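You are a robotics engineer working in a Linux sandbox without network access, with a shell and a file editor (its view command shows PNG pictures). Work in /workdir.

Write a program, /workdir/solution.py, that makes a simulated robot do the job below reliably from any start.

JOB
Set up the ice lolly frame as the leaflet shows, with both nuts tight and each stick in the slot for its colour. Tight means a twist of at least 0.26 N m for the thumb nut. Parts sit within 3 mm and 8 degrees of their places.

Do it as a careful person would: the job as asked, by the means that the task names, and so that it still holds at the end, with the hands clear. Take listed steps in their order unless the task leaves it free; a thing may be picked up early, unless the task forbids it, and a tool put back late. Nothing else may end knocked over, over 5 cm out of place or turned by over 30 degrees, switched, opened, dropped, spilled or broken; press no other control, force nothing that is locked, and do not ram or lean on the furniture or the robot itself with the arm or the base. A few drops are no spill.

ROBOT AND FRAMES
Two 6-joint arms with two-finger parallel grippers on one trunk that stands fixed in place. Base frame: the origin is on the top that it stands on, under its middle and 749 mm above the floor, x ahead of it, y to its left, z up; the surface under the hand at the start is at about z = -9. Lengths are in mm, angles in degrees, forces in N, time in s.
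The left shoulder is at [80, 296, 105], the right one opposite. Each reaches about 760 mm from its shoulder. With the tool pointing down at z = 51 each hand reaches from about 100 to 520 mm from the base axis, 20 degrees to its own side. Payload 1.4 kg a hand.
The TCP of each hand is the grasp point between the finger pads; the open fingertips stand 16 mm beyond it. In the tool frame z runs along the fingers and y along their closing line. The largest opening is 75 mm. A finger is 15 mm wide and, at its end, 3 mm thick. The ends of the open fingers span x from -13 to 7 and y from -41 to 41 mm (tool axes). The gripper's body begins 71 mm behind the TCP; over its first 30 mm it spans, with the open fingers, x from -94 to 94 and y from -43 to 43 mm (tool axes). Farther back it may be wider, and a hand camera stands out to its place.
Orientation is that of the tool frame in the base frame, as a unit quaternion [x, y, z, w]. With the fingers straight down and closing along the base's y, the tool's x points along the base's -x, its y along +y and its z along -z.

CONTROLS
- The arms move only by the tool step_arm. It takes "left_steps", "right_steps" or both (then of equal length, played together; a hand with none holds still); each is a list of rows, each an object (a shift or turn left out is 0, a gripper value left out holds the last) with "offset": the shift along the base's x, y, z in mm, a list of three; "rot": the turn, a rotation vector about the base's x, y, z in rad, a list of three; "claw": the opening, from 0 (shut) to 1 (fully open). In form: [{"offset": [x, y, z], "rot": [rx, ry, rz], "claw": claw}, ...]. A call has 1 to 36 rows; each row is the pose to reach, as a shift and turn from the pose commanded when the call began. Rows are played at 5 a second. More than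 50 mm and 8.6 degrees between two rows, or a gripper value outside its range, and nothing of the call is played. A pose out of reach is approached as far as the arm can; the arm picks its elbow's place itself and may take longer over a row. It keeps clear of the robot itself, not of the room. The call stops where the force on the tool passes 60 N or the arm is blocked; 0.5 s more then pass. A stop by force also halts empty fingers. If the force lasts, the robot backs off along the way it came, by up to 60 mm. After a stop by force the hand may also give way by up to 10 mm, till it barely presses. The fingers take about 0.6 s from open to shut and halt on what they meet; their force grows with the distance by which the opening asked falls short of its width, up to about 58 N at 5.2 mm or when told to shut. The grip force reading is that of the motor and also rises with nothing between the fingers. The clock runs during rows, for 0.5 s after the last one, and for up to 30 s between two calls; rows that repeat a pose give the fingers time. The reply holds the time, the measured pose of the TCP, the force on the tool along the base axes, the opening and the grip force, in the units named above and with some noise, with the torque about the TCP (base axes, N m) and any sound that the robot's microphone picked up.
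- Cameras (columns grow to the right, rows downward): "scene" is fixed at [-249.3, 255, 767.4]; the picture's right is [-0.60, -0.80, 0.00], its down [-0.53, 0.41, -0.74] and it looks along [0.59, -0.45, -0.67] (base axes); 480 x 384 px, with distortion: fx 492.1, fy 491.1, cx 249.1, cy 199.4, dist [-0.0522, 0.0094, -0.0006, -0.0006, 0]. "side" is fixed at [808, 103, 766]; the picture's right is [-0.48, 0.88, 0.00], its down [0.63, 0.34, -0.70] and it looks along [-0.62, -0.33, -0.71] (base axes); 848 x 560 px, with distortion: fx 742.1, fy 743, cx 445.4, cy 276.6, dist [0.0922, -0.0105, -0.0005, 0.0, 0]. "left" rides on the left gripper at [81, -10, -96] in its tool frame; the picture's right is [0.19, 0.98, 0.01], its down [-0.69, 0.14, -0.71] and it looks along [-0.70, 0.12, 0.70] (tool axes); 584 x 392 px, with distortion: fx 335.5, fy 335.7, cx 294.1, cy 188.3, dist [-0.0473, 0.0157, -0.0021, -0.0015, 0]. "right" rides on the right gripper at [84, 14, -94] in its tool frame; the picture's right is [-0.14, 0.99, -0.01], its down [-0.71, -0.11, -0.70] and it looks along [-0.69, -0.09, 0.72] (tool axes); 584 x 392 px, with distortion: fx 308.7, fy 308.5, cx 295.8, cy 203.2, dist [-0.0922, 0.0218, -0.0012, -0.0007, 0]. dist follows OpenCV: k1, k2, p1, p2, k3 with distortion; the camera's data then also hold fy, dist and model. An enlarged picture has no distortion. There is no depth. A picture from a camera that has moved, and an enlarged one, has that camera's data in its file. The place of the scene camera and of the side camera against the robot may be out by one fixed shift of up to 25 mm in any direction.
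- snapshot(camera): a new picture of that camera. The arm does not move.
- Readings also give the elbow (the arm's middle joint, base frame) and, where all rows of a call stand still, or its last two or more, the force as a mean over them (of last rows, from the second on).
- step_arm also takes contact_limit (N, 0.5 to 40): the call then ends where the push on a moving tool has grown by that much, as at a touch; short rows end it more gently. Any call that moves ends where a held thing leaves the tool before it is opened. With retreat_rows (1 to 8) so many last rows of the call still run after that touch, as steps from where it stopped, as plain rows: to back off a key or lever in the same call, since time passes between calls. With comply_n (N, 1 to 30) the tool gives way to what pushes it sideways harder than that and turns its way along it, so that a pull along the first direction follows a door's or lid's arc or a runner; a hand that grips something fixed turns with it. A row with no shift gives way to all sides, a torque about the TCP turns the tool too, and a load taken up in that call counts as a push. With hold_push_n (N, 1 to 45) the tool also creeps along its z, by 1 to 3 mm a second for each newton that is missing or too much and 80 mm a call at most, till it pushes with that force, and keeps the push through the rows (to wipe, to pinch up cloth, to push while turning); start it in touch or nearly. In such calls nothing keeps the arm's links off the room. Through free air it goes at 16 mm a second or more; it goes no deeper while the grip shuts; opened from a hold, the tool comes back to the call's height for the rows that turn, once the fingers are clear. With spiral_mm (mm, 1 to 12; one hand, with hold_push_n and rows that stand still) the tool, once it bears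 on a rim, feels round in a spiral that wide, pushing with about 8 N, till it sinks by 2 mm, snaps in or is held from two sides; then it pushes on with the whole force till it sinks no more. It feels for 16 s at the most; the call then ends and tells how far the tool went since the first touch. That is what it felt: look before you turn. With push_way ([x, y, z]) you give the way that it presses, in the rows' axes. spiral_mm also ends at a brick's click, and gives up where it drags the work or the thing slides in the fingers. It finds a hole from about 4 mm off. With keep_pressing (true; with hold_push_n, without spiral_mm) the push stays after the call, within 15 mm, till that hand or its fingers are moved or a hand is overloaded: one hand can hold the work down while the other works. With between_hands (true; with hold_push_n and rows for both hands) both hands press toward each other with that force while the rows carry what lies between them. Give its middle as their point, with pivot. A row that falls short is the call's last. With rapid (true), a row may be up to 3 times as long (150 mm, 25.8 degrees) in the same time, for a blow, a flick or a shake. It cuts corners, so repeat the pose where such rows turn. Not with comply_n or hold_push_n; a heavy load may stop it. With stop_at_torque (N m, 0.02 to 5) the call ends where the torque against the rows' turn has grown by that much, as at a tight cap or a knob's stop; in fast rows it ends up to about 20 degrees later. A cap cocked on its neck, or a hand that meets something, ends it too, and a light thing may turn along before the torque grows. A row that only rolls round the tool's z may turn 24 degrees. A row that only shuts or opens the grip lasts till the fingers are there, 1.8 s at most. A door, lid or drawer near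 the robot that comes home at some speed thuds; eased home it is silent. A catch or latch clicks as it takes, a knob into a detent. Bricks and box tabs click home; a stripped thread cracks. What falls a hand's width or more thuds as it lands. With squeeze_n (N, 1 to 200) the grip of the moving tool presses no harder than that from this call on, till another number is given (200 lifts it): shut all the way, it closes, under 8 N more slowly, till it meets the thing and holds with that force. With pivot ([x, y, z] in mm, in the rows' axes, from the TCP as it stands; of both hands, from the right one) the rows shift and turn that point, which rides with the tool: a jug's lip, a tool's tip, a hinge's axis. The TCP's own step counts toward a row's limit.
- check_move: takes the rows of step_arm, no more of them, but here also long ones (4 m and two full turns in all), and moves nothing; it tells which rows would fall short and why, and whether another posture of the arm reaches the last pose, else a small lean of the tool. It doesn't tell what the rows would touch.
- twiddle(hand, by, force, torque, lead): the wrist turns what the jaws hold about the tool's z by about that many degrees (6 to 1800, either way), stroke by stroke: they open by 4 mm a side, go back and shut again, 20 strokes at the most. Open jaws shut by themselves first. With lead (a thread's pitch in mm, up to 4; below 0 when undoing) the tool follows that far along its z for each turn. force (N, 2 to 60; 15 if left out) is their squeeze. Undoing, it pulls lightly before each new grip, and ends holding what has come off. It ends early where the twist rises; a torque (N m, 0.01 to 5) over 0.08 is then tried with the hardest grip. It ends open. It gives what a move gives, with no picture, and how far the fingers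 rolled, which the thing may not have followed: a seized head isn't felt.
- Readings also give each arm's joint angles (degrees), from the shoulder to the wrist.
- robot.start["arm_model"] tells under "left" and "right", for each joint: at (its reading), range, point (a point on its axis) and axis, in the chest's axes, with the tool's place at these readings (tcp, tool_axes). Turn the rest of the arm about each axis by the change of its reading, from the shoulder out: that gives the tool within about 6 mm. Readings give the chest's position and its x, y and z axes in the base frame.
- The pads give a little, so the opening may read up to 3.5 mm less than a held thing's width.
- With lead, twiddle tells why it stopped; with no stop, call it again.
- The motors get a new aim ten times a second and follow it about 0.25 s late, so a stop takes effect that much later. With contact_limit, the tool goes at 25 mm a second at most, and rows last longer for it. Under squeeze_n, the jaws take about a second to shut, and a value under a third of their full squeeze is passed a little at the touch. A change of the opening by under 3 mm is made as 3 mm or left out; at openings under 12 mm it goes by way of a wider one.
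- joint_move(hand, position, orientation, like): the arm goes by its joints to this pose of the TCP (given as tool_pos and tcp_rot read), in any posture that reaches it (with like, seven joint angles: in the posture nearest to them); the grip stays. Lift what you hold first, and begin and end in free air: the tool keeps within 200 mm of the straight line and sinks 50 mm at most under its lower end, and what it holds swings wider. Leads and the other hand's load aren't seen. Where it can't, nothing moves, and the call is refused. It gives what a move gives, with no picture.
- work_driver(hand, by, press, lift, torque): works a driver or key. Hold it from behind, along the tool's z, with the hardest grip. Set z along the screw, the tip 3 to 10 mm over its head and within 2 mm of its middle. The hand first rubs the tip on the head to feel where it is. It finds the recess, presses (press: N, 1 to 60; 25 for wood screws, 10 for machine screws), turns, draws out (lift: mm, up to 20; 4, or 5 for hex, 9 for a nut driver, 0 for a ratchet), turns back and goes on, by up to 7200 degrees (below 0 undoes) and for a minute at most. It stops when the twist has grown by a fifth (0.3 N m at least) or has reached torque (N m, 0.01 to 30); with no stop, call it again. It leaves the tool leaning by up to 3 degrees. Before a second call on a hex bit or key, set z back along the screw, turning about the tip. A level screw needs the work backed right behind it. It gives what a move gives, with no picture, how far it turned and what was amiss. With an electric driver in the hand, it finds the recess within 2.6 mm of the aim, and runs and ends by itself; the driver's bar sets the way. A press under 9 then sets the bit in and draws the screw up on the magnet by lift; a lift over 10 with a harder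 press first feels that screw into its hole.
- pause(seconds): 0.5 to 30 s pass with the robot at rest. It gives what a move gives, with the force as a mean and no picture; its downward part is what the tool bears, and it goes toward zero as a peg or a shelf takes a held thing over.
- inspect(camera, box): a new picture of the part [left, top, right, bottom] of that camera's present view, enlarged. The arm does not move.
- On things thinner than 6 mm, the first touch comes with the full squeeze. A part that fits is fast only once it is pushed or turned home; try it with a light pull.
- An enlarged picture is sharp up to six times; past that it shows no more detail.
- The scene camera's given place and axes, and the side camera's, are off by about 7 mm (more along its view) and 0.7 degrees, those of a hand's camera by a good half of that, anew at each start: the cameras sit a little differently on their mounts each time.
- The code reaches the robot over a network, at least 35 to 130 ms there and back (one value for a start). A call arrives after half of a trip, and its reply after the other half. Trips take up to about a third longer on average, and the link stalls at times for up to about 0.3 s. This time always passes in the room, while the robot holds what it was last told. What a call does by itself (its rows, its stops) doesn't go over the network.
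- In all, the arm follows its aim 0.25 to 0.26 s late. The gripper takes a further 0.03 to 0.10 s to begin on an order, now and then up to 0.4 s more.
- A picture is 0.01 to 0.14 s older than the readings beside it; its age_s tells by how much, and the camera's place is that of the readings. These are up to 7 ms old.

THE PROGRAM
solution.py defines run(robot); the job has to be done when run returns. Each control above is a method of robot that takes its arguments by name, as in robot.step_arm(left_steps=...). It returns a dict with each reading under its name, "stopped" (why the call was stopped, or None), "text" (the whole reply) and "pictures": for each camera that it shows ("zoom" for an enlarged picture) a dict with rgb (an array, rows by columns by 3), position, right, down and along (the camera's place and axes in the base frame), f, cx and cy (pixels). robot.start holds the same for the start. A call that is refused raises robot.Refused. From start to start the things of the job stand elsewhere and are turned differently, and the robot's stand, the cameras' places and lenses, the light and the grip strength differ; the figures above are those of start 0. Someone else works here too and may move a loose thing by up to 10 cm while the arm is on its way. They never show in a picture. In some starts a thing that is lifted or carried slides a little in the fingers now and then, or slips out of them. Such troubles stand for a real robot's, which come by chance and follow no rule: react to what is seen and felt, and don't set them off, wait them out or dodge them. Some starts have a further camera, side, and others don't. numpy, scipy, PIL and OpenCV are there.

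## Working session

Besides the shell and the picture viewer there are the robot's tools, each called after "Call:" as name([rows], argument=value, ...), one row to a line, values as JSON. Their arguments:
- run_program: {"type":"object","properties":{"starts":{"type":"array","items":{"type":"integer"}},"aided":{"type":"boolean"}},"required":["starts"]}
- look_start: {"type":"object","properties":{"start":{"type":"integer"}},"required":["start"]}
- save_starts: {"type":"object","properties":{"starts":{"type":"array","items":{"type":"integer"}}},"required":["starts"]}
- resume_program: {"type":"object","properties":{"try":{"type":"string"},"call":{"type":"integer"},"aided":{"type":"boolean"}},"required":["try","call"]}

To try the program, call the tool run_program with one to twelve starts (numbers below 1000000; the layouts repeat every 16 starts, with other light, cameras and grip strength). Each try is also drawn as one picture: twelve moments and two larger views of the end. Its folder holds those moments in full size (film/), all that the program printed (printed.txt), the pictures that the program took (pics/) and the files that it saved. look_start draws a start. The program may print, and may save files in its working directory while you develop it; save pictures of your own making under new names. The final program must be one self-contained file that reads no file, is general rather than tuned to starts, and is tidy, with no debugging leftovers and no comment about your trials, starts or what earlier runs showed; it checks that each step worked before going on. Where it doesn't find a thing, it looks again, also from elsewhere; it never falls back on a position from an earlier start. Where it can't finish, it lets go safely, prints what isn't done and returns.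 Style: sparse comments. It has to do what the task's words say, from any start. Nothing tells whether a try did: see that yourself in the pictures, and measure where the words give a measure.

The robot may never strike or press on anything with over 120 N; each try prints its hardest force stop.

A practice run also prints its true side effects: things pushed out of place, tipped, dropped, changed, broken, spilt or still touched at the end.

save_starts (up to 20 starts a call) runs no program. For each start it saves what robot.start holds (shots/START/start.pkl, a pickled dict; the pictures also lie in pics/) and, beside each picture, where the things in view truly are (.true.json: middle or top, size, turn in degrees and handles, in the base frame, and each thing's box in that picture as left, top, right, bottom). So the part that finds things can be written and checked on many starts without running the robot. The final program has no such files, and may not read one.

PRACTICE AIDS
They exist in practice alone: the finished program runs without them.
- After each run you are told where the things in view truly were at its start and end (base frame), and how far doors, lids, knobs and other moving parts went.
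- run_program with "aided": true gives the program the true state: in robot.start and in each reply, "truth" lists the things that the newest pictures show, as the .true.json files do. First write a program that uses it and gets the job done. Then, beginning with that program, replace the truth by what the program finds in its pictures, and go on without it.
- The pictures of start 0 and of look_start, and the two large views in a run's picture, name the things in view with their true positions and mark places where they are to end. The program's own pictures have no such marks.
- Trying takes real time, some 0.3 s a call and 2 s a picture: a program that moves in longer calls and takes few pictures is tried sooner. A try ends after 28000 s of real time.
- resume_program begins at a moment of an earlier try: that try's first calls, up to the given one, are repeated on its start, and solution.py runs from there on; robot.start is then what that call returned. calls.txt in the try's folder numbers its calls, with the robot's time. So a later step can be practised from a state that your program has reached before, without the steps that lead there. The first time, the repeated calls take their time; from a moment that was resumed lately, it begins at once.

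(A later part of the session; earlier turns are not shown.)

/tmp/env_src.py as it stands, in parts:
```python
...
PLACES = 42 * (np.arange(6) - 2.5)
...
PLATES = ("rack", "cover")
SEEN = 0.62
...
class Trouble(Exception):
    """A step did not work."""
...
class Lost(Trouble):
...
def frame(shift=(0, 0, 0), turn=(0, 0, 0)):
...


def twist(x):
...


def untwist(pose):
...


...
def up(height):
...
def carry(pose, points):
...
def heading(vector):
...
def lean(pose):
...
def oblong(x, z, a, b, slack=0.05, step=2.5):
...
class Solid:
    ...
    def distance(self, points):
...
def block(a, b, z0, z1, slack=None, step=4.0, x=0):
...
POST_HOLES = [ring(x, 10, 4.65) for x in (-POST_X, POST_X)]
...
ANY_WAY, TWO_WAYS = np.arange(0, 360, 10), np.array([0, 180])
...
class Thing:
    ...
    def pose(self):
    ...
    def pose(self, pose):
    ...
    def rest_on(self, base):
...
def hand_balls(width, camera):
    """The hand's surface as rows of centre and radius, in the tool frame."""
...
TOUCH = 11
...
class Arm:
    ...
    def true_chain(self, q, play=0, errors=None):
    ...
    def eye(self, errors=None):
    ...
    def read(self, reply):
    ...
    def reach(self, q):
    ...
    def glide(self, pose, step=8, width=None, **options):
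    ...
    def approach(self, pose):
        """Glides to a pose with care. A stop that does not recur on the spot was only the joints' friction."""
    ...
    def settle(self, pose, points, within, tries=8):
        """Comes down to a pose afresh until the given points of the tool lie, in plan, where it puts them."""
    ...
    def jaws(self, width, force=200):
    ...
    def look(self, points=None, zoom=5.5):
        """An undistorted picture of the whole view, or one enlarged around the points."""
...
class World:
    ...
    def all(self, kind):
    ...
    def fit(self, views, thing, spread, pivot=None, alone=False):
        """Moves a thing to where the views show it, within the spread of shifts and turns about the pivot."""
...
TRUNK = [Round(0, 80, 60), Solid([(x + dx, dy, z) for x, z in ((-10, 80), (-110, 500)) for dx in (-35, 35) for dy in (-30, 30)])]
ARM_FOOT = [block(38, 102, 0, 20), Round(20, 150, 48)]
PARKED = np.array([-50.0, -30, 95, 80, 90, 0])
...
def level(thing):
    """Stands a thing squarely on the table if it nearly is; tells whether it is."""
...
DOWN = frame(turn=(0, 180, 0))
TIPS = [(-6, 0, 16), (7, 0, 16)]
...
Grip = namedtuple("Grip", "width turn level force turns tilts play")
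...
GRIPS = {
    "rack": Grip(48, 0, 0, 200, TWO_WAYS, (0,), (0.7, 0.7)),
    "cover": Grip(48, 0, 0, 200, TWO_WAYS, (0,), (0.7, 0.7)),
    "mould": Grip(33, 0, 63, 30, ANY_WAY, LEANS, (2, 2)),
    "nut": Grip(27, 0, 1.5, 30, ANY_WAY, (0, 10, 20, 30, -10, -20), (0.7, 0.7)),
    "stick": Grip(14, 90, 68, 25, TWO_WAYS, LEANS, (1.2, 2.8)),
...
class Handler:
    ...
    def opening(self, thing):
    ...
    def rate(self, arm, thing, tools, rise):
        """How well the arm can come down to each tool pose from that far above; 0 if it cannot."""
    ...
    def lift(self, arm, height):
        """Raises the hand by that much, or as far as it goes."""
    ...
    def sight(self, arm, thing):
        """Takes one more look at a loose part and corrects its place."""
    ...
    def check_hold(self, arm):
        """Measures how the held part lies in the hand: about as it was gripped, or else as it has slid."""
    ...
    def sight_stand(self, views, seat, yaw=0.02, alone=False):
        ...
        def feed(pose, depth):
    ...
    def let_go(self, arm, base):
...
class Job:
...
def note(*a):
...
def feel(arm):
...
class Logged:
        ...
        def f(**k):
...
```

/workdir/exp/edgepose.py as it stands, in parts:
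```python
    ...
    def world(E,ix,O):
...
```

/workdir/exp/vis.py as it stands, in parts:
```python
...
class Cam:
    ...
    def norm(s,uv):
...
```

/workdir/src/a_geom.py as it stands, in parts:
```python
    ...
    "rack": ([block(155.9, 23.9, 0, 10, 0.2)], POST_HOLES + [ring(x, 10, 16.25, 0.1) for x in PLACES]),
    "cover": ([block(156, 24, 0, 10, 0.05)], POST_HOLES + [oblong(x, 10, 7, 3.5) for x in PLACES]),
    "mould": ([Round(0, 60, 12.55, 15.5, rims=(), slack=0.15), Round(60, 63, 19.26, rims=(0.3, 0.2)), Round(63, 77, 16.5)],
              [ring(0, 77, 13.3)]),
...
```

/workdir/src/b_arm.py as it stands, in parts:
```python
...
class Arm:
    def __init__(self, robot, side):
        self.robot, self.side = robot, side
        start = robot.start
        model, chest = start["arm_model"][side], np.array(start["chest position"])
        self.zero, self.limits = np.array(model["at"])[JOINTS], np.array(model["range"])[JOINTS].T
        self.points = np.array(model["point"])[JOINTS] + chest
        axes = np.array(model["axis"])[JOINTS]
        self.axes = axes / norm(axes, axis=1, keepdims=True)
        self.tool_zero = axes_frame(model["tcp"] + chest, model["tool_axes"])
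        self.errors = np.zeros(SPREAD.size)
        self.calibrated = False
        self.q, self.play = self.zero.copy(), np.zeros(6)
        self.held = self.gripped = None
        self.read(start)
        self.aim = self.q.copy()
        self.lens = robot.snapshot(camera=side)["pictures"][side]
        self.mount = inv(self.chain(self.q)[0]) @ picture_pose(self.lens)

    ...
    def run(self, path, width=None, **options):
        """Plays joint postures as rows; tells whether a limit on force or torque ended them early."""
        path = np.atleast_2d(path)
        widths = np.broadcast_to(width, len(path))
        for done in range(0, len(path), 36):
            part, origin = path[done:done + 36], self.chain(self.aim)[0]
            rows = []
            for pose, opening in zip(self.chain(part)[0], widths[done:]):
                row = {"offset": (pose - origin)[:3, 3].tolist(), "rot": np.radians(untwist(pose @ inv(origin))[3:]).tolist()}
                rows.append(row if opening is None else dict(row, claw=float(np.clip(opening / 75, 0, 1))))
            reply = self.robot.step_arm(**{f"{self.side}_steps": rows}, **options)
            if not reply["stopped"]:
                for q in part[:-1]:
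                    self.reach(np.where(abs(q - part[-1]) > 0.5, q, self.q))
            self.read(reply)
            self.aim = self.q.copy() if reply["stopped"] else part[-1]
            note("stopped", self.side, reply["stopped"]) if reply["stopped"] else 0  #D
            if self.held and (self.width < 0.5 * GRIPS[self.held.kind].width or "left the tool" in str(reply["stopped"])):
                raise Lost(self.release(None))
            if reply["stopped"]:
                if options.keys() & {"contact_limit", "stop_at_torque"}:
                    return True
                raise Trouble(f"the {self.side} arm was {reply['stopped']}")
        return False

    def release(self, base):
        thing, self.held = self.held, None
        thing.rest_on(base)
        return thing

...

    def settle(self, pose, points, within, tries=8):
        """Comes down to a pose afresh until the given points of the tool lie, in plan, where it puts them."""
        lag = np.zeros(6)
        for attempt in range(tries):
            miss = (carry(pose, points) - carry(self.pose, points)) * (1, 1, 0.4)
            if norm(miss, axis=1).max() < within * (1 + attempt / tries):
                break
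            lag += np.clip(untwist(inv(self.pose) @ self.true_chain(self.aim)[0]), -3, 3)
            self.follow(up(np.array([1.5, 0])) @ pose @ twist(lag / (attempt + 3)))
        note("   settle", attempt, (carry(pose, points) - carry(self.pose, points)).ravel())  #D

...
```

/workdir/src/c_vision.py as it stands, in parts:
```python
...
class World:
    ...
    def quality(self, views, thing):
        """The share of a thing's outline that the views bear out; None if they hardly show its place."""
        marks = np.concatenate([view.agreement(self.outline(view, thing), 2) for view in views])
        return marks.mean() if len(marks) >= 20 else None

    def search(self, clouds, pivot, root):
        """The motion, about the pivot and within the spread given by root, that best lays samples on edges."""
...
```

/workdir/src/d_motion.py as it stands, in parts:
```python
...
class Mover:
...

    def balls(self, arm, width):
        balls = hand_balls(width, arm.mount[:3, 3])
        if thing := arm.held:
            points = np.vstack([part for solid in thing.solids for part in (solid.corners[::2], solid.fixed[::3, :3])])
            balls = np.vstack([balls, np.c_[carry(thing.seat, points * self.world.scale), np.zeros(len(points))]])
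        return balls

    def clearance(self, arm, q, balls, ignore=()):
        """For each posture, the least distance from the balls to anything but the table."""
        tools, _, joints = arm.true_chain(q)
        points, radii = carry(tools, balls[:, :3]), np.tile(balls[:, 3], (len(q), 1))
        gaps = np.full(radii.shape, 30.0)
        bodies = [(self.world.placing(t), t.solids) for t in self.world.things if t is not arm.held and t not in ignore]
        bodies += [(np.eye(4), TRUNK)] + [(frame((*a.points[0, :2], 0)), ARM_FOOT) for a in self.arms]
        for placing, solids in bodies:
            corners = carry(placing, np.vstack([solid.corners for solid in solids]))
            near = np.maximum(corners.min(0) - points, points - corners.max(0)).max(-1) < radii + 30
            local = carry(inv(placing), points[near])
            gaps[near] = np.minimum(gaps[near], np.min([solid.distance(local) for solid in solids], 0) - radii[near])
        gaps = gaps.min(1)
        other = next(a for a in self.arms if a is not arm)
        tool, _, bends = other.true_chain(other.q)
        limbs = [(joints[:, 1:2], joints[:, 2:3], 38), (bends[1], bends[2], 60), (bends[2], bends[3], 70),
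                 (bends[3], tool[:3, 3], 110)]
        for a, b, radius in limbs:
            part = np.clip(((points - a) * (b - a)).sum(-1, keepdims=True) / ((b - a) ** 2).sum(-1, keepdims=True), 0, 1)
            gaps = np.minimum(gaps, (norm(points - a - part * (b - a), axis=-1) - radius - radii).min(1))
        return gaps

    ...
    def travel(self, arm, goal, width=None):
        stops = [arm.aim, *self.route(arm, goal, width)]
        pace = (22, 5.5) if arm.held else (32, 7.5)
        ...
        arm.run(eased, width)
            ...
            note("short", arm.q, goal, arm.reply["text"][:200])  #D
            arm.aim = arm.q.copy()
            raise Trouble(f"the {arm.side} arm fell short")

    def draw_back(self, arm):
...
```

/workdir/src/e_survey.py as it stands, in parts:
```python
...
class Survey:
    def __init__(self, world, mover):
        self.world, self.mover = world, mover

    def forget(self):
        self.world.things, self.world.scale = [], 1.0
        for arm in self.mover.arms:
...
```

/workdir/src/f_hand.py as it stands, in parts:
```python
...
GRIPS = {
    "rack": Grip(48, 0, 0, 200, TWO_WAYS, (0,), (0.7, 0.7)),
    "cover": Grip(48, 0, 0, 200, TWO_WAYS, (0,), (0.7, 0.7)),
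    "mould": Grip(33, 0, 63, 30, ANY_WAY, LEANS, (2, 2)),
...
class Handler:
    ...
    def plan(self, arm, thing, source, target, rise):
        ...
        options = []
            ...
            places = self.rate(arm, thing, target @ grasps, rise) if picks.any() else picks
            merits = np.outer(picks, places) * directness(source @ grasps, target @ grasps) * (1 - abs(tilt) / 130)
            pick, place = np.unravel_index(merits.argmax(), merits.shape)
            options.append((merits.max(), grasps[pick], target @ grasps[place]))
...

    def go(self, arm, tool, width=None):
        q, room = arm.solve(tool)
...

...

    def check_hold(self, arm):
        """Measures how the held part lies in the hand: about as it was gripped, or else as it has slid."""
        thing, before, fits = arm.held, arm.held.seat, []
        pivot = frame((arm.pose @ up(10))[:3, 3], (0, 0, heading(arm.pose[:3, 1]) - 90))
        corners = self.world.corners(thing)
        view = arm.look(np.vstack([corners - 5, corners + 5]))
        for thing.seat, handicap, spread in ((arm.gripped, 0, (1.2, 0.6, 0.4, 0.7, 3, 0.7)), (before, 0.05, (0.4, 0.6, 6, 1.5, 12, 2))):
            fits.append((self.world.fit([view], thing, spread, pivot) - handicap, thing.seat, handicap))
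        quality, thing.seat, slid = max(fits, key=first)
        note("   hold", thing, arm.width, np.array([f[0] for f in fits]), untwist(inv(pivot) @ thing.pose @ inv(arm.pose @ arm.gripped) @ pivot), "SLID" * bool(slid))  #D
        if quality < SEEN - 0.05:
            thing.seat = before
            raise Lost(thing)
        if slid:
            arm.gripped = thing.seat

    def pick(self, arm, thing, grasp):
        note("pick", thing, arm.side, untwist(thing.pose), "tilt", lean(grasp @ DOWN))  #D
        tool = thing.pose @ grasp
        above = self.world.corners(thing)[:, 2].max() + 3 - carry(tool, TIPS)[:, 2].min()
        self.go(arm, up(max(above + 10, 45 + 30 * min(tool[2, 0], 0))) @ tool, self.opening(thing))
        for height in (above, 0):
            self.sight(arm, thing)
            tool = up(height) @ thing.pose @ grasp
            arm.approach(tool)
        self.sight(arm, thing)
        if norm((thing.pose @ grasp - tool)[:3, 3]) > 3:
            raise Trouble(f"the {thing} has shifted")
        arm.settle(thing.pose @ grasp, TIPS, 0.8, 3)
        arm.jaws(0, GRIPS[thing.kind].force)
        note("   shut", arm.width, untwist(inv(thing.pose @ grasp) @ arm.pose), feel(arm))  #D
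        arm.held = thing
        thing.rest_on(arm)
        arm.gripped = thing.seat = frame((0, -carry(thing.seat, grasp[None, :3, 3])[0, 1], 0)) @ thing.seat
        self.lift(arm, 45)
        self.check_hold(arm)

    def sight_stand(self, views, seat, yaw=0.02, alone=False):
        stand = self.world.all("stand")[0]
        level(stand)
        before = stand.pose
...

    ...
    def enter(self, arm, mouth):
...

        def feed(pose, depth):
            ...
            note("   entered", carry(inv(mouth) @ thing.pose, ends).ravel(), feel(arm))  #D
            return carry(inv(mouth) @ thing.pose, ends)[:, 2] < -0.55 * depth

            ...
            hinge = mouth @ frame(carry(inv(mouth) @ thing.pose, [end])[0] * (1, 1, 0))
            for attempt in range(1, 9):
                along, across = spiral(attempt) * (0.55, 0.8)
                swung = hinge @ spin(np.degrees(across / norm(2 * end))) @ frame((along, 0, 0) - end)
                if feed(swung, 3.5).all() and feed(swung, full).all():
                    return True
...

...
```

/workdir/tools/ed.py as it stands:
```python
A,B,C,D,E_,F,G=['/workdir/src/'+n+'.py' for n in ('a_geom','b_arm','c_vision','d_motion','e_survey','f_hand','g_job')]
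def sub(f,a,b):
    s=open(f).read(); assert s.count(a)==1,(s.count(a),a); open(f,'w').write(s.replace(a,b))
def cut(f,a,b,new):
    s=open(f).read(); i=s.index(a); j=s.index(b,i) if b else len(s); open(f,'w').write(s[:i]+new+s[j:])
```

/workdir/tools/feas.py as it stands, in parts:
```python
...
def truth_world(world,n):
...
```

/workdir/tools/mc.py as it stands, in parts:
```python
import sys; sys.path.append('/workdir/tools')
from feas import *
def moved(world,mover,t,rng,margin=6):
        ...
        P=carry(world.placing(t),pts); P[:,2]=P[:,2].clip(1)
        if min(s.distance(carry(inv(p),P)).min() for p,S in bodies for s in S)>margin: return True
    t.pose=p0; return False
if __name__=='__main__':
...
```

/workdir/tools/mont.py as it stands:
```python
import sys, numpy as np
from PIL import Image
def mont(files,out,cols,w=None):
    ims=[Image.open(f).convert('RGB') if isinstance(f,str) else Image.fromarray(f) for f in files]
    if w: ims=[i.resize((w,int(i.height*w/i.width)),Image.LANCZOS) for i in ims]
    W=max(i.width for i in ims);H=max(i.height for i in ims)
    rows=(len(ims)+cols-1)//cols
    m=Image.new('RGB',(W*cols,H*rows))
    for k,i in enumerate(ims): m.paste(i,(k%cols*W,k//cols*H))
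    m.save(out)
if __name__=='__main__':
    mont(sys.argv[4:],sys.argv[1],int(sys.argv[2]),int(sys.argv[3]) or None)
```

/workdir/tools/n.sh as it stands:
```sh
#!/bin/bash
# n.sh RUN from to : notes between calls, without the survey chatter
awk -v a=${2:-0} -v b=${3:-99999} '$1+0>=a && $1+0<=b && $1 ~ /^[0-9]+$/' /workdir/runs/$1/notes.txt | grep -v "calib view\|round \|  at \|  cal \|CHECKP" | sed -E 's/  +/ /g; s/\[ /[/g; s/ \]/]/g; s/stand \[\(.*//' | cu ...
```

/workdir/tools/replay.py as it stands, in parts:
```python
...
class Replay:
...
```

```bash
cd /workdir && python3 tools/st.py 018; python3 tools/st.py 020; grep -n "kind='cover'" runs/020_start25/notes.txt | head -3
```

```text
018_start0 1013 calls 21 picks r@66:0/0 r@120:0/0 m@288:0/0 m@304:0/0 c@343:15/4 c@508:5/1 s@885:2/1 | The frame is set up.
018_start1 710 calls 17 picks m@133:1/2 m@180:0/0 s@555:4/1 | The frame is set up.
018_start3 338 calls 15 picks c@207:0/0 c@251:0/0 c@265:0/0 c@279:0/0 c@293:0/0 c@307:0/0 c@321:0/0 c@335:0/0 | Stopped: the cover cannot be taken up where it lies. Not done: cover (1), nut (2), tightening of the nuts (1),
018_start4 728 calls 16 picks n@235:1/3 s@559:2/2 s@589:1/2 s@614:4/1 s@703:1/2 | The frame is set up.
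018_start5 30 calls 0 picks  | Stopped: the right arm could not be calibrated. Not done: rack (1), mould (6), cover (1), nut (2), tightening 
018_start6 no notes
018_start7 708 calls 16 picks c@203:2/4 | The frame is set up.
018_start8 711 calls 16 picks m@162:1/2 c@211:1/3 s@569:3/1 s@602:3/2 | The frame is set up.
018_start11 696 calls 16 picks s@628:4/1 | The frame is set up.
018_start12 675 calls 16 picks s@525:3/1 | The frame is set up.
018_start13 no notes
018_start15 356 calls 14 picks c@210:0/0 c@281:0/0 c@297:0/0 c@311:0/0 c@325:0/0 c@339:0/0 c@353:0/0 | Stopped: the cover cannot be taken up where it lies. Not done: cover (1), nut (2), tightening of the nuts (1),
020_start20 91 calls 2 picks r@45:0/0 r@87:0/0 | Stopped: the rack cannot be taken up where it lies. Not done: rack (1), mould (6), cover (1), nut (2), tighten
020_start21 170 calls 4 picks r@44:0/0 r@63:0/0 r@121:0/0 r@166:0/0 | Stopped: the rack cannot be taken up where it lies. Not done: rack (1), mould (6), cover (1), nut (2), tighten
020_start22 655 calls 21 picks r@47:1/2 m@99:0/0 m@235:0/0 c@236:1/2 n@293:0/0 n@341:0/0 s@366:6/1 s@419:0/0 s@485:0/0 s@555:0/0 s@556:0/0 s@557:3/1 s@589:0/0 s@653:0/0 | The frame is set up.
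020_start25 1157 calls 23 picks r@50:1/2 m@82:0/0 m@248:0/0 m@262:0/0 c@304:10/2 n@379:0/0 n@449:0/0 n@493:0/0 s@900:0/0 s@973:7/1 s@1103:0/0 s@1155:0/0 | The frame is set up.
020_start26 819 calls 25 picks r@45:0/0 m@90:0/0 m@163:0/0 m@242:0/0 m@297:0/0 m@314:0/0 m@353:0/0 c@390:2/1 n@428:0/0 n@499:2/2 s@536:0/0 s@610:0/0 s@732:0/0 s@817:0/0 | The frame is set up.
020_start27 734 calls 20 picks m@73:0/0 m@217:0/0 m@286:0/0 c@325:1/2 n@359:0/0 n@440:0/0 s@441:0/0 s@534:1/2 s@562:2/1 s@615:0/0 | The frame is set up.
020_start29 962 calls 27 picks r@70:1/2 m@124:0/0 m@196:0/0 m@270:0/0 m@357:0/0 m@372:0/0 m@392:0/0 m@411:0/0 m@431:0/0 m@450:0/0 m@469:0/0 m@489:0/0 m@508:0/0 c@516:2/1 n@557:0/0 n@657:0/0 n@699:0/0 s@700:0/0 s@829:3/1 s@864:3/1 s@929:2/1 | The frame is set up.
020_start30 909 calls 23 picks m@76:0/0 m@145:0/0 m@214:0/0 m@305:0/0 m@343:0/0 n@374:0/0 n@471:0/0 s@472:0/0 s@558:0/0 s@645:0/0 s@743:0/0 s@832:0/0 s@833:0/0 s@834:0/0 | The frame is set up.
240:304 STEP Step(kind='cover', colour=None, x=0, z=91, entry=114.4) [0.0, 0.57]
```

```bash
cd /workdir && tools/n.sh 020_start25 304 379 175 | grep -v "sight\|TRUE"; tools/n.sh 018_start3 207 252 170; python3 tools/show.py 020_start25:306,308,319,323
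```

```text
304 seated 0.89 [-0.07 1.76 0.71 0.05 0.09 0.]
304 STEP Step(kind='cover', colour=None, x=0, z=91, entry=114.4) [0.0, 0.57]
308 stand 0.63 [-0.71 -0.9 0.17 -0. 0. -0.51] [0.23 0.05 0.24 0.02 0.02 0.02]
308 pick cover right [419.9 -158.7 0.01 0. -0. -82.04] tilt 0.00
316 settle 2 [-0.64 -0.1 0.08 -0.54 -0.09 0.14]
317 shut 44.80 [0.07 -0.99 0.47 0.09 -0.23 0.05] [-1.12 -0.49 0.24 -0.04 -0.01 0.03]
319 hold cover 44.80 [0.83 0.78] [-0.64 -0.12 0.4 -0.04 0.03 0.06] 
321 hold cover 44.80 [0.75 0.7] [-0.56 0.12 0.35 0.06 -0.02 0.08] 
321 attempt 0
323 hold cover 44.80 [0.77 0.71] [-0.66 0.42 0.24 0.14 -0.03 -0.01] 
328 settle 4 [-0.64 -0.5 -0.4 -0.18 -0.44 1.8]
330 hold cover 45.20 [0.78 0.72] [-0.57 0.11 0.14 -0.05 -1.46 0.04] 
330 entered [-136.71 1.13 -0.21 134.36 -0.08 -9.96] [-1.2 -1.4 5.6 0.45 0.09 0.03]
332 hold cover 45.20 [0.73 0.68] [-0.37 0.23 0.04 0.15 -2.9 0.12] 
332 entered [-137.11 0.77 0.03 133.97 -0.14 -9.65] [-1.7 -3.8 0.4 0.4 0.08 0.01]
334 hold cover 45.20 [0.73 0.68] [-0.47 -0.01 0.13 0.09 -4.04 0.06] 
334 entered [-137.05 1.27 0.09 134.07 -0.34 -8.33] [-0.8 -4.5 -0.5 0.51 0.07 0.04]
336 hold cover 45.20 [0.76 0.71] [-0.72 0.15 0.25 0.13 -4.42 0.11] 
336 entered [-136.39 1.18 -0.19 134.75 -0.41 -8.05] [0. -1.5 5.2 0.54 0.07 0.1]
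338 hold cover 45.20 [0.73 0.68] [-0.06 0.08 -0.11 0.18 -5.11 0.06] 
338 entered [-137.34 1.09 -0.49 133.81 -0.5 -7.96] [-1. -4.1 1.9 0.54 0.09 0.01]
340 hold cover 45.20 [0.74 0.68] [-0.75 0.23 0.08 0.16 -5.62 0.] 
340 entered [-136.34 1.21 -0.15 134.8 -0.66 -7.79] [-2.9 -2.9 2.9 0.47 0.06 0.11]
342 hold cover 45.20 [0.69 0.63] [-0.39 0.36 0.13 0.08 -6.47 0.1] 
342 entered [-136.8 0.66 0.24 134.31 -0.66 -8.34] [0.7 -2.8 5.5 0.61 0.17 0.01]
344 hold cover 45.20 [0.74 0.69] [-0.53 0.3 -0.22 0.37 -7.91 -0.03] 
344 entered [-136.9 1.19 -0.03 134.21 -0.2 -8.78] [-1.5 -4.5 1.4 0.57 0.05 0.07]
346 hold cover 45.20 [0.73 0.68] [-0.86 0.05 0.04 0.36 -8.26 -0.01] 
346 entered [-136.5 1.52 -0.04 134.66 -0.4 -7.06] [-1. -3. 2.4 0.58 0.11 0.07]
346 TROUBLE Trouble the cover does not go in
360 measured 0.55 [-0.52 0.85 -0. -0. 0. 0.15] [0.03 0.03 0.01 0.01 0.01 0.01]
362 hold cover 44.80 [0.84 0.8] [-0.24 0.46 -0.76 -0.34 -8.21 0.09] 
362 attempt 0
364 hold cover 44.80 [0.84 0.79] [-0.15 0.55 -0.41 -0.41 -8.27 0.05] 
370 settle 4 [0.07 -0.33 0.28 -1.07 -0.5 0.55]
372 hold cover 44.80 [0.81 0.76] [-0.51 0.82 0.16 -0.04 -8.03 0.] 
372 entered [-135.04 0.92 -7.77 136.21 -0.74 -8.01] [-1.9 0.4 -0.7 0.1 0.03 0.11]
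373 stopped right stopped in row 5 (right hand): the force on the tool changed by as much as was asked; the commanded pose now lies on the row's line, as far along as the tool
373 down [0.81 -0.09 6.91 0.17 -0.23 0.05] [-4.7 -0.5 -3. 0.03 0. 0.03]
374 hold cover 45.20 [0.82 0.76] [-0.47 0.74 0.59 -0.23 -7.41 0.03] 
376 down [0.49 -0.01 2.31 0.29 0.13 -0.17] [5.5 1.3 2.6 0.16 0.05 -0.05]
379 seated 0.86 [-0.72 0.91 1.65 0.01 0.47 0.01]
379 STEP Step(kind='nut', colour=None, x=-143, z=107.6, entry=114.4) [0.0, 0.76, 0.0, 0.73]
379 pick nut right [161.11 -397.34 0. 0. 0. -0.97] tilt 10.00
207 seated 0.95 [-0.45 0.51 -0.23 0.17 0.31 0.]
207 TRUE lolly mould [380.0, 205.0, 43.0] 176.00 tilt 0 [7.0, 80.0] off [-2.8 -1.4 -6.5] 
207 STEP Step(kind='cover', colour=None, x=0, z=91, entry=114.4) [0.57, 0.0]
219 measured 0.72 [-0.75 0.33 -0. 0. 0.01 -0.04] [0.02 0.02 0.01 0.01 0.01 0.01]
219 pick cover left [448.59 102.69 0.01 -0. 0. -102.1] tilt 0.00
221 sight cover 0.19 [-4.01 -6.77 -0.57 0. 0. -0.25]
221 TRUE slotted cover [458.0, 57.0, -2.0] -102.00 tilt 0 [-7.0, 3.0] off [15.2 -51. -6.2] 
221 TROUBLE Lost the cover is not where it should be
234 measured 0.66 [0.62 -0.1 -0. 0. -0.01 0.2] [0.02 0.03 0.01 0.01 0.01 0.01]
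241 seated 0.23 [2.27 2.56 -1.17 -1.06 1.88 -0.62]
241 TRUE slotted cover [458.0, 57.0, -2.0] -102.00 tilt 0 [-7.0, 3.0] off [99.3 -55.5 -92.] 
245 again cover 120 10 [0.79, 0.68, 0.62, 0.6, 0.62, 0.79, 0.68, 0.62, 0.62, 0.6]
251 close 0.83 [462.11 57.99 -2.77 0.79 -0.42 -101.93]
251 TRUE slotted cover [458.0, 57.0, -2.0] -102.00 tilt 0 [-7.0, 3.0] off [-4. -1. -4.] 
251 STEP Step(kind='cover', colour=None, x=0, z=91, entry=114.4) [0.0, 0.0]
251 TROUBLE Trouble the cover cannot be taken up where it lies
```

View /tmp/a.png

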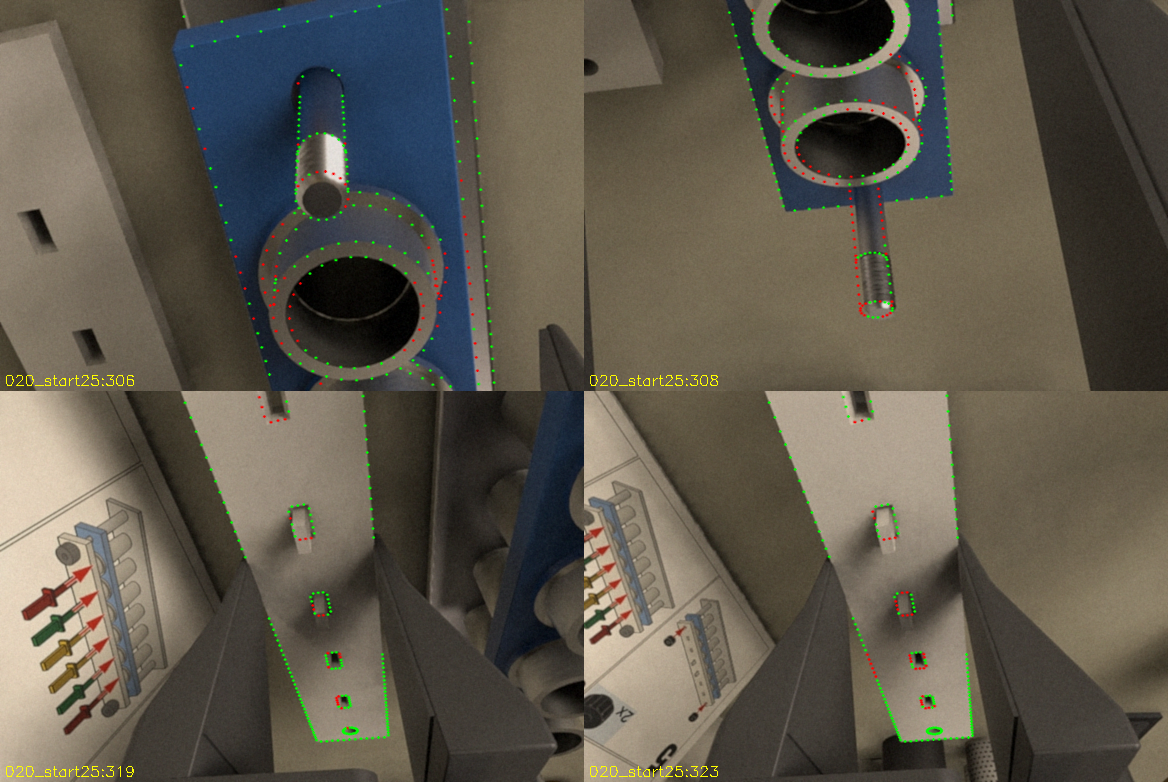

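```bash
cd /workdir && export OMP_NUM_THREADS=1 && cp -r src /tmp/src_020 && cat > /tmp/e1.py <<'E'
import sys; sys.path.append('/workdir/tools')
from ed import *
# --- geometry
sub(A,'''    "cover": ([block(156, 24, 0, 10, 0.05)], POST_HOLES + [oblong(x, 10, 7, 3.5) for x in PLACES]),
''','''    "cover": ([block(156, 24, 0, 10, 0.05)] + [block(5, 2.5, 5, 19, x=x) for x in PLACES[2:4]],
              POST_HOLES + [oblong(x, 10, 7, 3.5) for x in PLACES[[0, 1, 4, 5]]]),
''')
# --- arm
sub(B,'''        self.aim = self.q.copy()
        self.lens''','''        self.aim, self.doubt = self.q.copy(), 0
        self.lens''')
cut(B,'''            reply = self.robot.step_arm(''','''            note("stopped"''','''            try:
                reply = self.robot.step_arm(**{f"{self.side}_steps": rows}, **options)
            except self.robot.Refused as refusal:
                raise Trouble(f"a move was refused ({refusal})") from refusal
            short = "out of reach" in reply["text"]
            if not reply["stopped"]:
                for q in part[:-1]:
                    self.reach(np.where(abs(q - part[-1]) > 0.5, q, self.q))
            self.read(reply)
            self.aim = part[-1]
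            if reply["stopped"] or short:
                self.aim, self.doubt = self.q.copy(), self.doubt + 0.5
            note("OUT OF REACH", self.pose[:3, 3]) if short else 0  #D
''')
sub(B,'''    def release(self, base):''','''    def trim(self):
        """A stop leaves the commanded pose a little uncertain; where free moves end tells it again."""
        self.doubt /= 1 + self.doubt
        self.aim = self.aim + self.doubt * (self.q - self.aim)

    def release(self, base):''')
sub(D,'''            arm.aim = arm.q.copy()
            raise Trouble(f"the {arm.side} arm fell short")
''','''            arm.aim, arm.doubt = arm.q.copy(), 3
            raise Trouble(f"the {arm.side} arm fell short")
        arm.trim()
''')
# --- motion
cut(D,'''    def balls(self''','''        other = next(a for a in self.arms if a is not arm)
        tool, _, bends''','''    def skin(self, thing):
        points = np.vstack([part for solid in thing.solids for part in (solid.corners[::2], solid.fixed[::3, :3])])
        return points * self.world.scale

    def balls(self, arm, width):
        balls = hand_balls(width, arm.mount[:3, 3])
        if thing := arm.held:
            balls = np.vstack([balls, np.pad(carry(thing.seat, self.skin(thing)), ((0, 0), (0, 1)))])
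        return balls

    def gaps(self, points, radii, ignore):
        """For each set of balls, the least distance to the things and to the robot's fixed parts."""
        radii = np.broadcast_to(radii, points.shape[:-1])
        gaps = np.full(radii.shape, 30.0)
        bodies = [(self.world.placing(t), t.solids) for t in self.world.things if t not in ignore]
        bodies += [(np.eye(4), TRUNK)] + [(frame((*a.points[0, :2], 0)), ARM_FOOT) for a in self.arms]
        for placing, solids in bodies:
            corners = carry(placing, np.vstack([solid.corners for solid in solids]))
            near = np.maximum(corners.min(0) - points, points - corners.max(0)).max(-1) < radii + 30
            local = carry(inv(placing), points[near])
            gaps[near] = np.minimum(gaps[near], np.min([solid.distance(local) for solid in solids], 0) - radii[near])
        return gaps.min(1)

    def clearance(self, arm, q, balls, ignore=()):
        """For each posture, the least distance from the balls to anything but the table."""
        tools, _, joints = arm.true_chain(q)
        points, radii = carry(tools, balls[:, :3]), balls[:, 3]
        gaps = self.gaps(points, radii, [arm.held, *ignore])
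''')
# --- handling
sub(F,'''    "rack": Grip(48, 0, 0, 200, TWO_WAYS, (0,), (0.7, 0.7)),
    "cover": Grip(48, 0, 0, 200, TWO_WAYS, (0,), (0.7, 0.7)),''','''    "rack": Grip(48, 0, -0.3, 200, TWO_WAYS, (0, 10, 20, -10, -20), (0.7, 0.7)),
    "cover": Grip(48, 0, -0.3, 200, TWO_WAYS, (0, 10, 20, -10, -20), (0.7, 0.7)),''')
sub(F,'''        self.world, self.mover = world, mover

    def grasps''','''        self.world, self.mover = world, mover
        self.failed = []

    def grasps''')
sub(F,'''        return marks

    def plan(''','''        for failed in self.failed:
            marks *= 1 - 0.95 * np.exp(-((untwist(inv(failed) @ tools) / 25) ** 2).sum(1))
        return marks

    def plan(''')
sub(F,''' * (1 - abs(tilt) / 130)
            pick, place''','''
            merits *= 1 - abs(tilt) / (40 if thing.kind in PLATES else 130)
            pick, place''')
sub(F,'''    def go(self, arm, tool, width=None):''','''    def plan_drag(self, arm, thing, target, rise):
        """The best way of sliding a plate to a handier pose: its merit, a grasp anywhere along it, and that pose."""
        shifts = frame(np.outer(np.linspace(-140, 140, 9), (self.world.scale, 0, 0)))
        grasps = np.vstack([shift @ self.grasps(thing.kind, tilt) for shift in shifts for tilt in range(-45, 46, 15)])
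        marks = self.rate(arm, thing, thing.pose @ grasps, 45) * grasps[:, 2, 2] ** 2 * (1 - abs(grasps[:, 0, 3]) / 400)
        best = np.argsort(-marks)[:16]
        options = [(0, None, None)]
        for x, y, yaw in product((0, -50, 50), (-60, -35, -20, -10, 0, 10, 20, 35, 60), (0, -10, 10)) if marks.any() else ():
            poses = thing.pose @ twist(np.linspace(0, 1, 9)[:, None] * (x, y, 0, 0, 0, yaw))
            gaps = self.mover.gaps(carry(poses, self.mover.skin(thing)), 0, [thing])
            if gaps.min() > min(gaps[0] - 0.3, 6):
                merits = marks[best] * np.minimum(*(self.rate(arm, thing, poses[i] @ grasps[best], 40) for i in (4, 8))) ** 0.5
                if merits.max() > max(options, key=first)[0]:
                    merit = merits.max() * self.plan(arm, thing, poses[-1], target, rise)[0] * (1 - norm((x, y, 5 * yaw)) / 300)
                    options.append((merit, grasps[best[merits.argmax()]], poses[-1]))
        return max(options, key=first)

    def go(self, arm, tool, width=None):''')
cut(F,'''    def check_hold(''','''    def sight_stand(''','''    def check_hold(self, arm):
        """Measures how the held part lies in the hand: as it was gripped, or else as it has swivelled or slid."""
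        thing, before, fits = arm.held, arm.held.seat, []
        pivot = frame((arm.pose @ up(10))[:3, 3], (0, 0, heading(arm.pose[:3, 1]) - 90))
        corners = self.world.corners(thing)
        view = arm.look(np.vstack([corners - 5, corners + 5]))
        cases = [(arm.gripped, 0, (1.2, 0.6, 0.4, 0.7, 3 if thing.kind in PLATES else 0.15, 0.7)),
                 (arm.gripped, 0.03, (1.2, 0.6, 0.4, 0.7, 4, 0.7)),
                 (before, 0.05, (0.4, 0.6, 6, 1.5, 12, 2))]
        for thing.seat, handicap, spread in cases:
            fits.append((self.world.fit([view], thing, spread, pivot) - handicap, thing.seat, handicap))
        quality, thing.seat, slid = max(fits, key=first)
        note("   hold", thing, arm.width, np.array([f[0] for f in fits]), untwist(inv(pivot) @ thing.pose @ inv(arm.pose @ arm.gripped) @ pivot), "SLID" * bool(slid))  #D
        if quality < SEEN - 0.05:
            thing.seat = before
            raise Lost(thing)
        if slid:
            arm.gripped = thing.seat

    def grip(self, arm, thing, grasp):
        note("pick", thing, arm.side, untwist(thing.pose), "tilt", lean(grasp @ DOWN))  #D
        tool = thing.pose @ grasp
        self.failed.append(tool)
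        above = self.world.corners(thing)[:, 2].max() + 3 - carry(tool, TIPS)[:, 2].min()
        self.go(arm, up(max(above + 10, 45 + 30 * min(tool[2, 0], 0))) @ tool, self.opening(thing))
        for height in (above, 0):
            self.sight(arm, thing)
            tool = up(height) @ thing.pose @ grasp
            arm.approach(tool)
        self.sight(arm, thing)
        if norm((thing.pose @ grasp - tool)[:3, 3]) > 3:
            raise Trouble(f"the {thing} has shifted")
        arm.settle(thing.pose @ grasp, TIPS, 0.8, 4, 1.3 if thing.kind in PLATES else 0.4)
        if norm((thing.pose @ grasp - arm.pose)[:3, 3]) > 3:
            raise Trouble(f"the hand does not get to the {thing}")
        arm.jaws(0, GRIPS[thing.kind].force)
        note("   shut", arm.width, untwist(inv(thing.pose @ grasp) @ arm.pose), feel(arm))  #D
        if arm.width < 0.5 * GRIPS[thing.kind].width:
            raise Lost(thing)
        self.failed.pop()
        arm.held = thing
        thing.rest_on(arm)
        arm.gripped = thing.seat = frame((0, -carry(thing.seat, grasp[None, :3, 3])[0, 1], 0)) @ thing.seat

    def pick(self, arm, thing, grasp):
        self.grip(arm, thing, grasp)
        self.lift(arm, 45)
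        self.check_hold(arm)

    def drag(self, arm, thing, grasp, pose):
        self.grip(arm, thing, grasp)
        arm.glide(up(0.7) @ pose @ inv(thing.seat), 4, contact_limit=1.5 * TOUCH)
        note("   dragged", untwist(inv(pose) @ thing.pose), feel(arm))  #D
        self.let_go(arm, None)
        level(thing)

''')
cut(F,'''                if feed(swung, 3.5).all()''','''                    return True
        return inside''','''                raised = swung @ frame((0, 0, -1.5), (0, 1.4 * np.sign(end[0]), 0)) @ inv(thing.seat)
                arm.glide(raised, 1)
                arm.settle(raised, carry(thing.seat, [-end]), 0.6, 3)
                if feed(swung, 3).all() and feed(swung, full).all():
''')
sub(F,'''            for attempt in range(1, 9):''','''            for attempt in range(8):''')
sub(F,'''[:, 2] < -0.55 * depth''','''[:, 2] < 0.5 - 0.6 * depth''')
sub(B,'''    def settle(self, pose, points, within, tries=8):
        """Comes down to a pose afresh until the given points of the tool lie, in plan, where it puts them."""''','''    def settle(self, pose, points, within, tries, height_weight=0.4):
        """Comes down to a pose afresh until the given points of the tool lie where it puts them."""''')
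sub(B,'''* (1, 1, 0.4)''','''* (1, 1, height_weight)''')
E
python3 /tmp/e1.py && python3 tools/lint.py; time python3 tools/mc.py | tail -40
```

```text
never used ['drag', 'plan_drag']
unknown attrs []
1803 lines; long: [910, 1473, 1481]
1 cover [ 404.01 -197.6   -88.  ] [29.13 66.58 -1.  ] 0.00
1 cover [ 405.37 -214.37  -88.  ] [45.94 67.06 -1.  ] 0.00
1 cover [ 404.87 -214.71  -88.  ] [46.26 66.55 -1.  ] 0.00
1 cover [ 406.4  -210.28  -88.  ] [41.91 68.3  -1.  ] 0.00
1 cover [ 406.55 -195.06  -88.  ] [26.72 69.24 -1.  ] 0.00
2 cover [ 420.6  -100.19  -82.  ] [-77.6   74.65   3.  ] 0.00
2 cover [416.25 -65.   -82.  ] [-113.03   73.38    3.  ] 0.00
5 cover [ 380.64 -246.03  -91.  ] [ 8.16 74.17  2.  ] 0.00
5 cover [ 384.76 -242.3   -91.  ] [ 4.22 78.09  2.  ] 0.00
5 cover [ 379.12 -203.41  -91.  ] [-34.33  70.42   2.  ] 0.00
5 cover [ 379.19 -127.28  -91.  ] [-110.36   66.5     2.  ] 0.00
5 cover [ 377.97 -199.83  -91.  ] [-37.84  69.08   2.  ] 0.00
7 cover [422.45 -91.99 -84.  ] [-112.37   72.43    3.  ] 0.00
7 cover [424.6  -92.58 -84.  ] [-111.67   74.54    3.  ] 0.00
9 cover [ 399.33 -122.67  -82.  ] [-47.55  72.66  -1.  ] 0.00
9 cover [385.08 -69.14 -82.  ] [-102.65   66.96   -1.  ] 0.00
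10 cover [ 406.26 -220.76  -85.  ] [30.66 73.76  2.  ] 0.00
12 cover [ 372.7  -200.66  -96.  ] [-60.51  76.02   2.  ] 0.00
12 cover [ 372.15 -192.01  -96.  ] [-69.    74.27   2.  ] 0.00
12 cover [ 362.25 -303.01  -96.  ] [42.3  79.91  2.  ] 0.00
14 cover [ 389.47 -246.19  -89.  ] [23.89 74.9   2.  ] 0.00
15 cover [412.04 213.73 -97.  ] [-78.32  82.11  -0.  ] 0.00
15 cover [391.88 159.34 -97.  ] [-21.88  68.72  -0.  ] 0.00
15 cover [415.62 229.98 -97.  ] [-94.88  83.68  -0.  ] 0.00
15 cover [407.32 206.27 -97.  ] [-70.34  78.33  -0.  ] 0.00
15 cover [410.4  217.07 -97.  ] [-81.44  80.07  -0.  ] 0.00
15 cover [416.72 232.74 -97.  ] [-97.76  84.43  -0.  ] 0.00
15 cover [409.1  200.68 -97.  ] [-65.01  80.78  -0.  ] 0.00
15 cover [414.18 225.64 -97.  ] [-90.4   82.78  -0.  ] 0.00
rack 192 none 0.03125 <.1 0.07291666666666667 after drag 0.0
cover 192 none 0.20833333333333334 <.1 0.28125 after drag 0.15104166666666666
real	2m2.181s
user	1m57.304s
sys	0m0.326s
```

```bash
cd /workdir && export OMP_NUM_THREADS=1 && cat > /tmp/t7.py <<'E'
import sys; sys.path.append('/workdir/tools')
from mc import *
job=Job(Replay('/workdir/runs/009_start2')); world,arms,mover,h=job.world,job.arms,job.mover,job.handler
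for a in arms: a.q=a.aim=PARKED.copy(); a.calibrated=True
for n in range(16):
    stand=truth_world(world,n); s=world.scale; arm=arms[int(stand.pose[1,3]<0)]; t=world.all('cover')[0]; world.all('rack')[0].pose=stand.pose@up(64*s)
    for m,x in zip(world.all('mould'),PLACES): m.pose=stand.pose@frame((x*s,0,14*s))
    target=stand.pose@up(91*s)
    print(n,'%.2f'%s,untwist(inv(stand.pose)@t.pose)[[0,1,5]],'%.2f'%h.plan(arm,t,t.pose,target,33)[0],np.array([h.plan(arm,t,stand.pose@frame((0,y,0)),target,33)[0] for y in range(70,125,5)]))
E
python3 /tmp/t7.py
```

```text
0 0.97 [-1.52 85.04 -1.  ] 0.52 [0.   0.06 0.15 0.54 0.7  0.75 0.74 0.69 0.56 0.26 0.  ]
1 0.97 [  2.34 102.02  -1.  ] 0.72 [0.   0.06 0.14 0.53 0.69 0.74 0.74 0.68 0.56 0.26 0.  ]
2 1.04 [-42.05  93.02   3.  ] 0.61 [0.   0.   0.   0.25 0.54 0.65 0.67 0.6  0.44 0.07 0.  ]
3 0.95 [-18.91  91.33   4.  ] 0.55 [0.   0.17 0.27 0.53 0.65 0.68 0.67 0.61 0.5  0.25 0.  ]
4 0.96 [13.99 85.24  1.  ] 0.54 [0.   0.09 0.18 0.56 0.71 0.76 0.75 0.7  0.57 0.27 0.  ]
5 1.01 [-51.85 110.44   2.  ] 0.48 [0.   0.   0.   0.39 0.63 0.72 0.72 0.66 0.51 0.16 0.  ]
6 1.02 [ 8.5  85.67 -4.  ] 0.38 [0.   0.   0.   0.35 0.61 0.7  0.71 0.65 0.49 0.13 0.  ]
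7 1.06 [-74.08  96.01   3.  ] 0.62 [0.   0.   0.   0.14 0.48 0.62 0.65 0.58 0.41 0.01 0.  ]
8 1.02 [-44.9 120.8   4. ] 0.00 [0.   0.   0.   0.35 0.6  0.7  0.71 0.65 0.49 0.13 0.  ]
9 0.95 [-8.43 87.4  -1.  ] 0.65 [0.   0.19 0.3  0.59 0.73 0.77 0.76 0.71 0.58 0.3  0.  ]
10 1.04 [-3.91 97.34  2.  ] 0.70 [0.   0.   0.   0.28 0.57 0.68 0.69 0.63 0.47 0.09 0.  ]
11 0.93 [ 7.75 93.33  0.  ] 0.79 [0.   0.26 0.44 0.64 0.75 0.79 0.78 0.73 0.61 0.34 0.  ]
12 1.08 [ -3.58 104.52   2.  ] 0.58 [0.   0.   0.   0.05 0.45 0.61 0.65 0.58 0.39 0.   0.  ]
13 1.06 [ -2.76 100.97  -1.  ] 0.67 [0.   0.   0.   0.16 0.51 0.64 0.68 0.6  0.43 0.02 0.  ]
14 1.03 [-27.71  97.53   2.  ] 0.71 [0.   0.   0.   0.32 0.59 0.69 0.7  0.64 0.48 0.11 0.  ]
15 1.07 [ -2.75 104.44  -0.  ] 0.58 [0.   0.   0.   0.08 0.45 0.6  0.64 0.57 0.4  0.   0.  ]
```

```bash
cd /workdir && export OMP_NUM_THREADS=1 && cat > /tmp/t7.py <<'E'
import sys; sys.path.append('/workdir/tools')
from mc import *
job=Job(Replay('/workdir/runs/009_start2')); world,arms,mover,h=job.world,job.arms,job.mover,job.handler
for a in arms: a.q=a.aim=PARKED.copy(); a.calibrated=True
for n,rel in ((7,(-112,72,3)),(1,(45,67,-1)),(15,(-95,83.7,0))):
    stand=truth_world(world,n); s=world.scale; arm=arms[int(stand.pose[1,3]<0)]; t=world.all('cover')[0]; world.all('rack')[0].pose=stand.pose@up(64*s)
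    for m,x in zip(world.all('mould'),PLACES): m.pose=stand.pose@frame((x*s,0,14*s))
    target=stand.pose@up(91*s); t.pose=stand.pose@frame((*rel[:2],0),(0,0,rel[2]))
    print(n,h.plan_drag(arm,t,target,33)[0])
    for tilt in range(-45,46,15): print(tilt,np.array([h.rate(arm,t,t.pose@frame((x*s,0,0))@h.grasps('cover',tilt),45) for x in np.linspace(-140,140,9)]).T.ravel())
E
python3 /tmp/t7.py
```

```text
7 0.15802139322627085
-45 [0. 0. 0. 0. 0. 0. 0. 0. 0. 0. 0. 0. 0. 0. 0. 0. 0. 0.]
-30 [0. 0. 0. 0. 0. 0. 0. 0. 0. 0. 0. 0. 0. 0. 0. 0. 0. 0.]
-15 [0. 0. 0. 0. 0. 0. 0. 0. 0. 0. 0. 0. 0. 0. 0. 0. 0. 0.]
0 [0.   0.   0.   0.   0.   0.   0.   0.   0.   0.   0.   0.42 0.   0.   0.   0.   0.   0.  ]
15 [0.   0.   0.   0.   0.   0.   0.   0.   0.   0.32 0.54 0.   0.   0.   0.   0.   0.   0.  ]
30 [0.   0.   0.   0.   0.   0.   0.   0.   0.   0.47 0.09 0.   0.   0.   0.   0.   0.   0.  ]
45 [0. 0. 0. 0. 0. 0. 0. 0. 0. 0. 0. 0. 0. 0. 0. 0. 0. 0.]
1 0
-45 [0. 0. 0. 0. 0. 0. 0. 0. 0. 0. 0. 0. 0. 0. 0. 0. 0. 0.]
-30 [0. 0. 0. 0. 0. 0. 0. 0. 0. 0. 0. 0. 0. 0. 0. 0. 0. 0.]
-15 [0. 0. 0. 0. 0. 0. 0. 0. 0. 0. 0. 0. 0. 0. 0. 0. 0. 0.]
0 [0. 0. 0. 0. 0. 0. 0. 0. 0. 0. 0. 0. 0. 0. 0. 0. 0. 0.]
15 [0. 0. 0. 0. 0. 0. 0. 0. 0. 0. 0. 0. 0. 0. 0. 0. 0. 0.]
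30 [0. 0. 0. 0. 0. 0. 0. 0. 0. 0. 0. 0. 0. 0. 0. 0. 0. 0.]
45 [0. 0. 0. 0. 0. 0. 0. 0. 0. 0. 0. 0. 0. 0. 0. 0. 0. 0.]
15 0.3941646433419562
-45 [0. 0. 0. 0. 0. 0. 0. 0. 0. 0. 0. 0. 0. 0. 0. 0. 0. 0.]
-30 [0.   0.   0.   0.   0.   0.   0.   0.   0.   0.   0.   0.74 0.   0.   0.   0.   0.   0.  ]
-15 [0.12 0.   0.   0.   0.   0.   0.   0.   0.   0.   0.89 0.79 0.   0.   0.   0.   0.   0.  ]
0 [0.   0.   0.   0.   0.   0.   0.   0.   0.   0.72 0.98 0.   0.   0.   0.   0.   0.   0.  ]
15 [0.75 0.52 0.   0.   0.   0.   0.   0.   0.   0.99 0.75 0.   0.   0.   0.   0.   0.   0.  ]
30 [0.   0.54 0.49 0.   0.   0.   0.   0.   0.   0.97 0.16 0.   0.   0.   0.   0.   0.   0.  ]
45 [0.   0.   0.   0.   0.   0.   0.   0.   0.   0.75 0.   0.   0.   0.   0.   0.   0.   0.  ]
```

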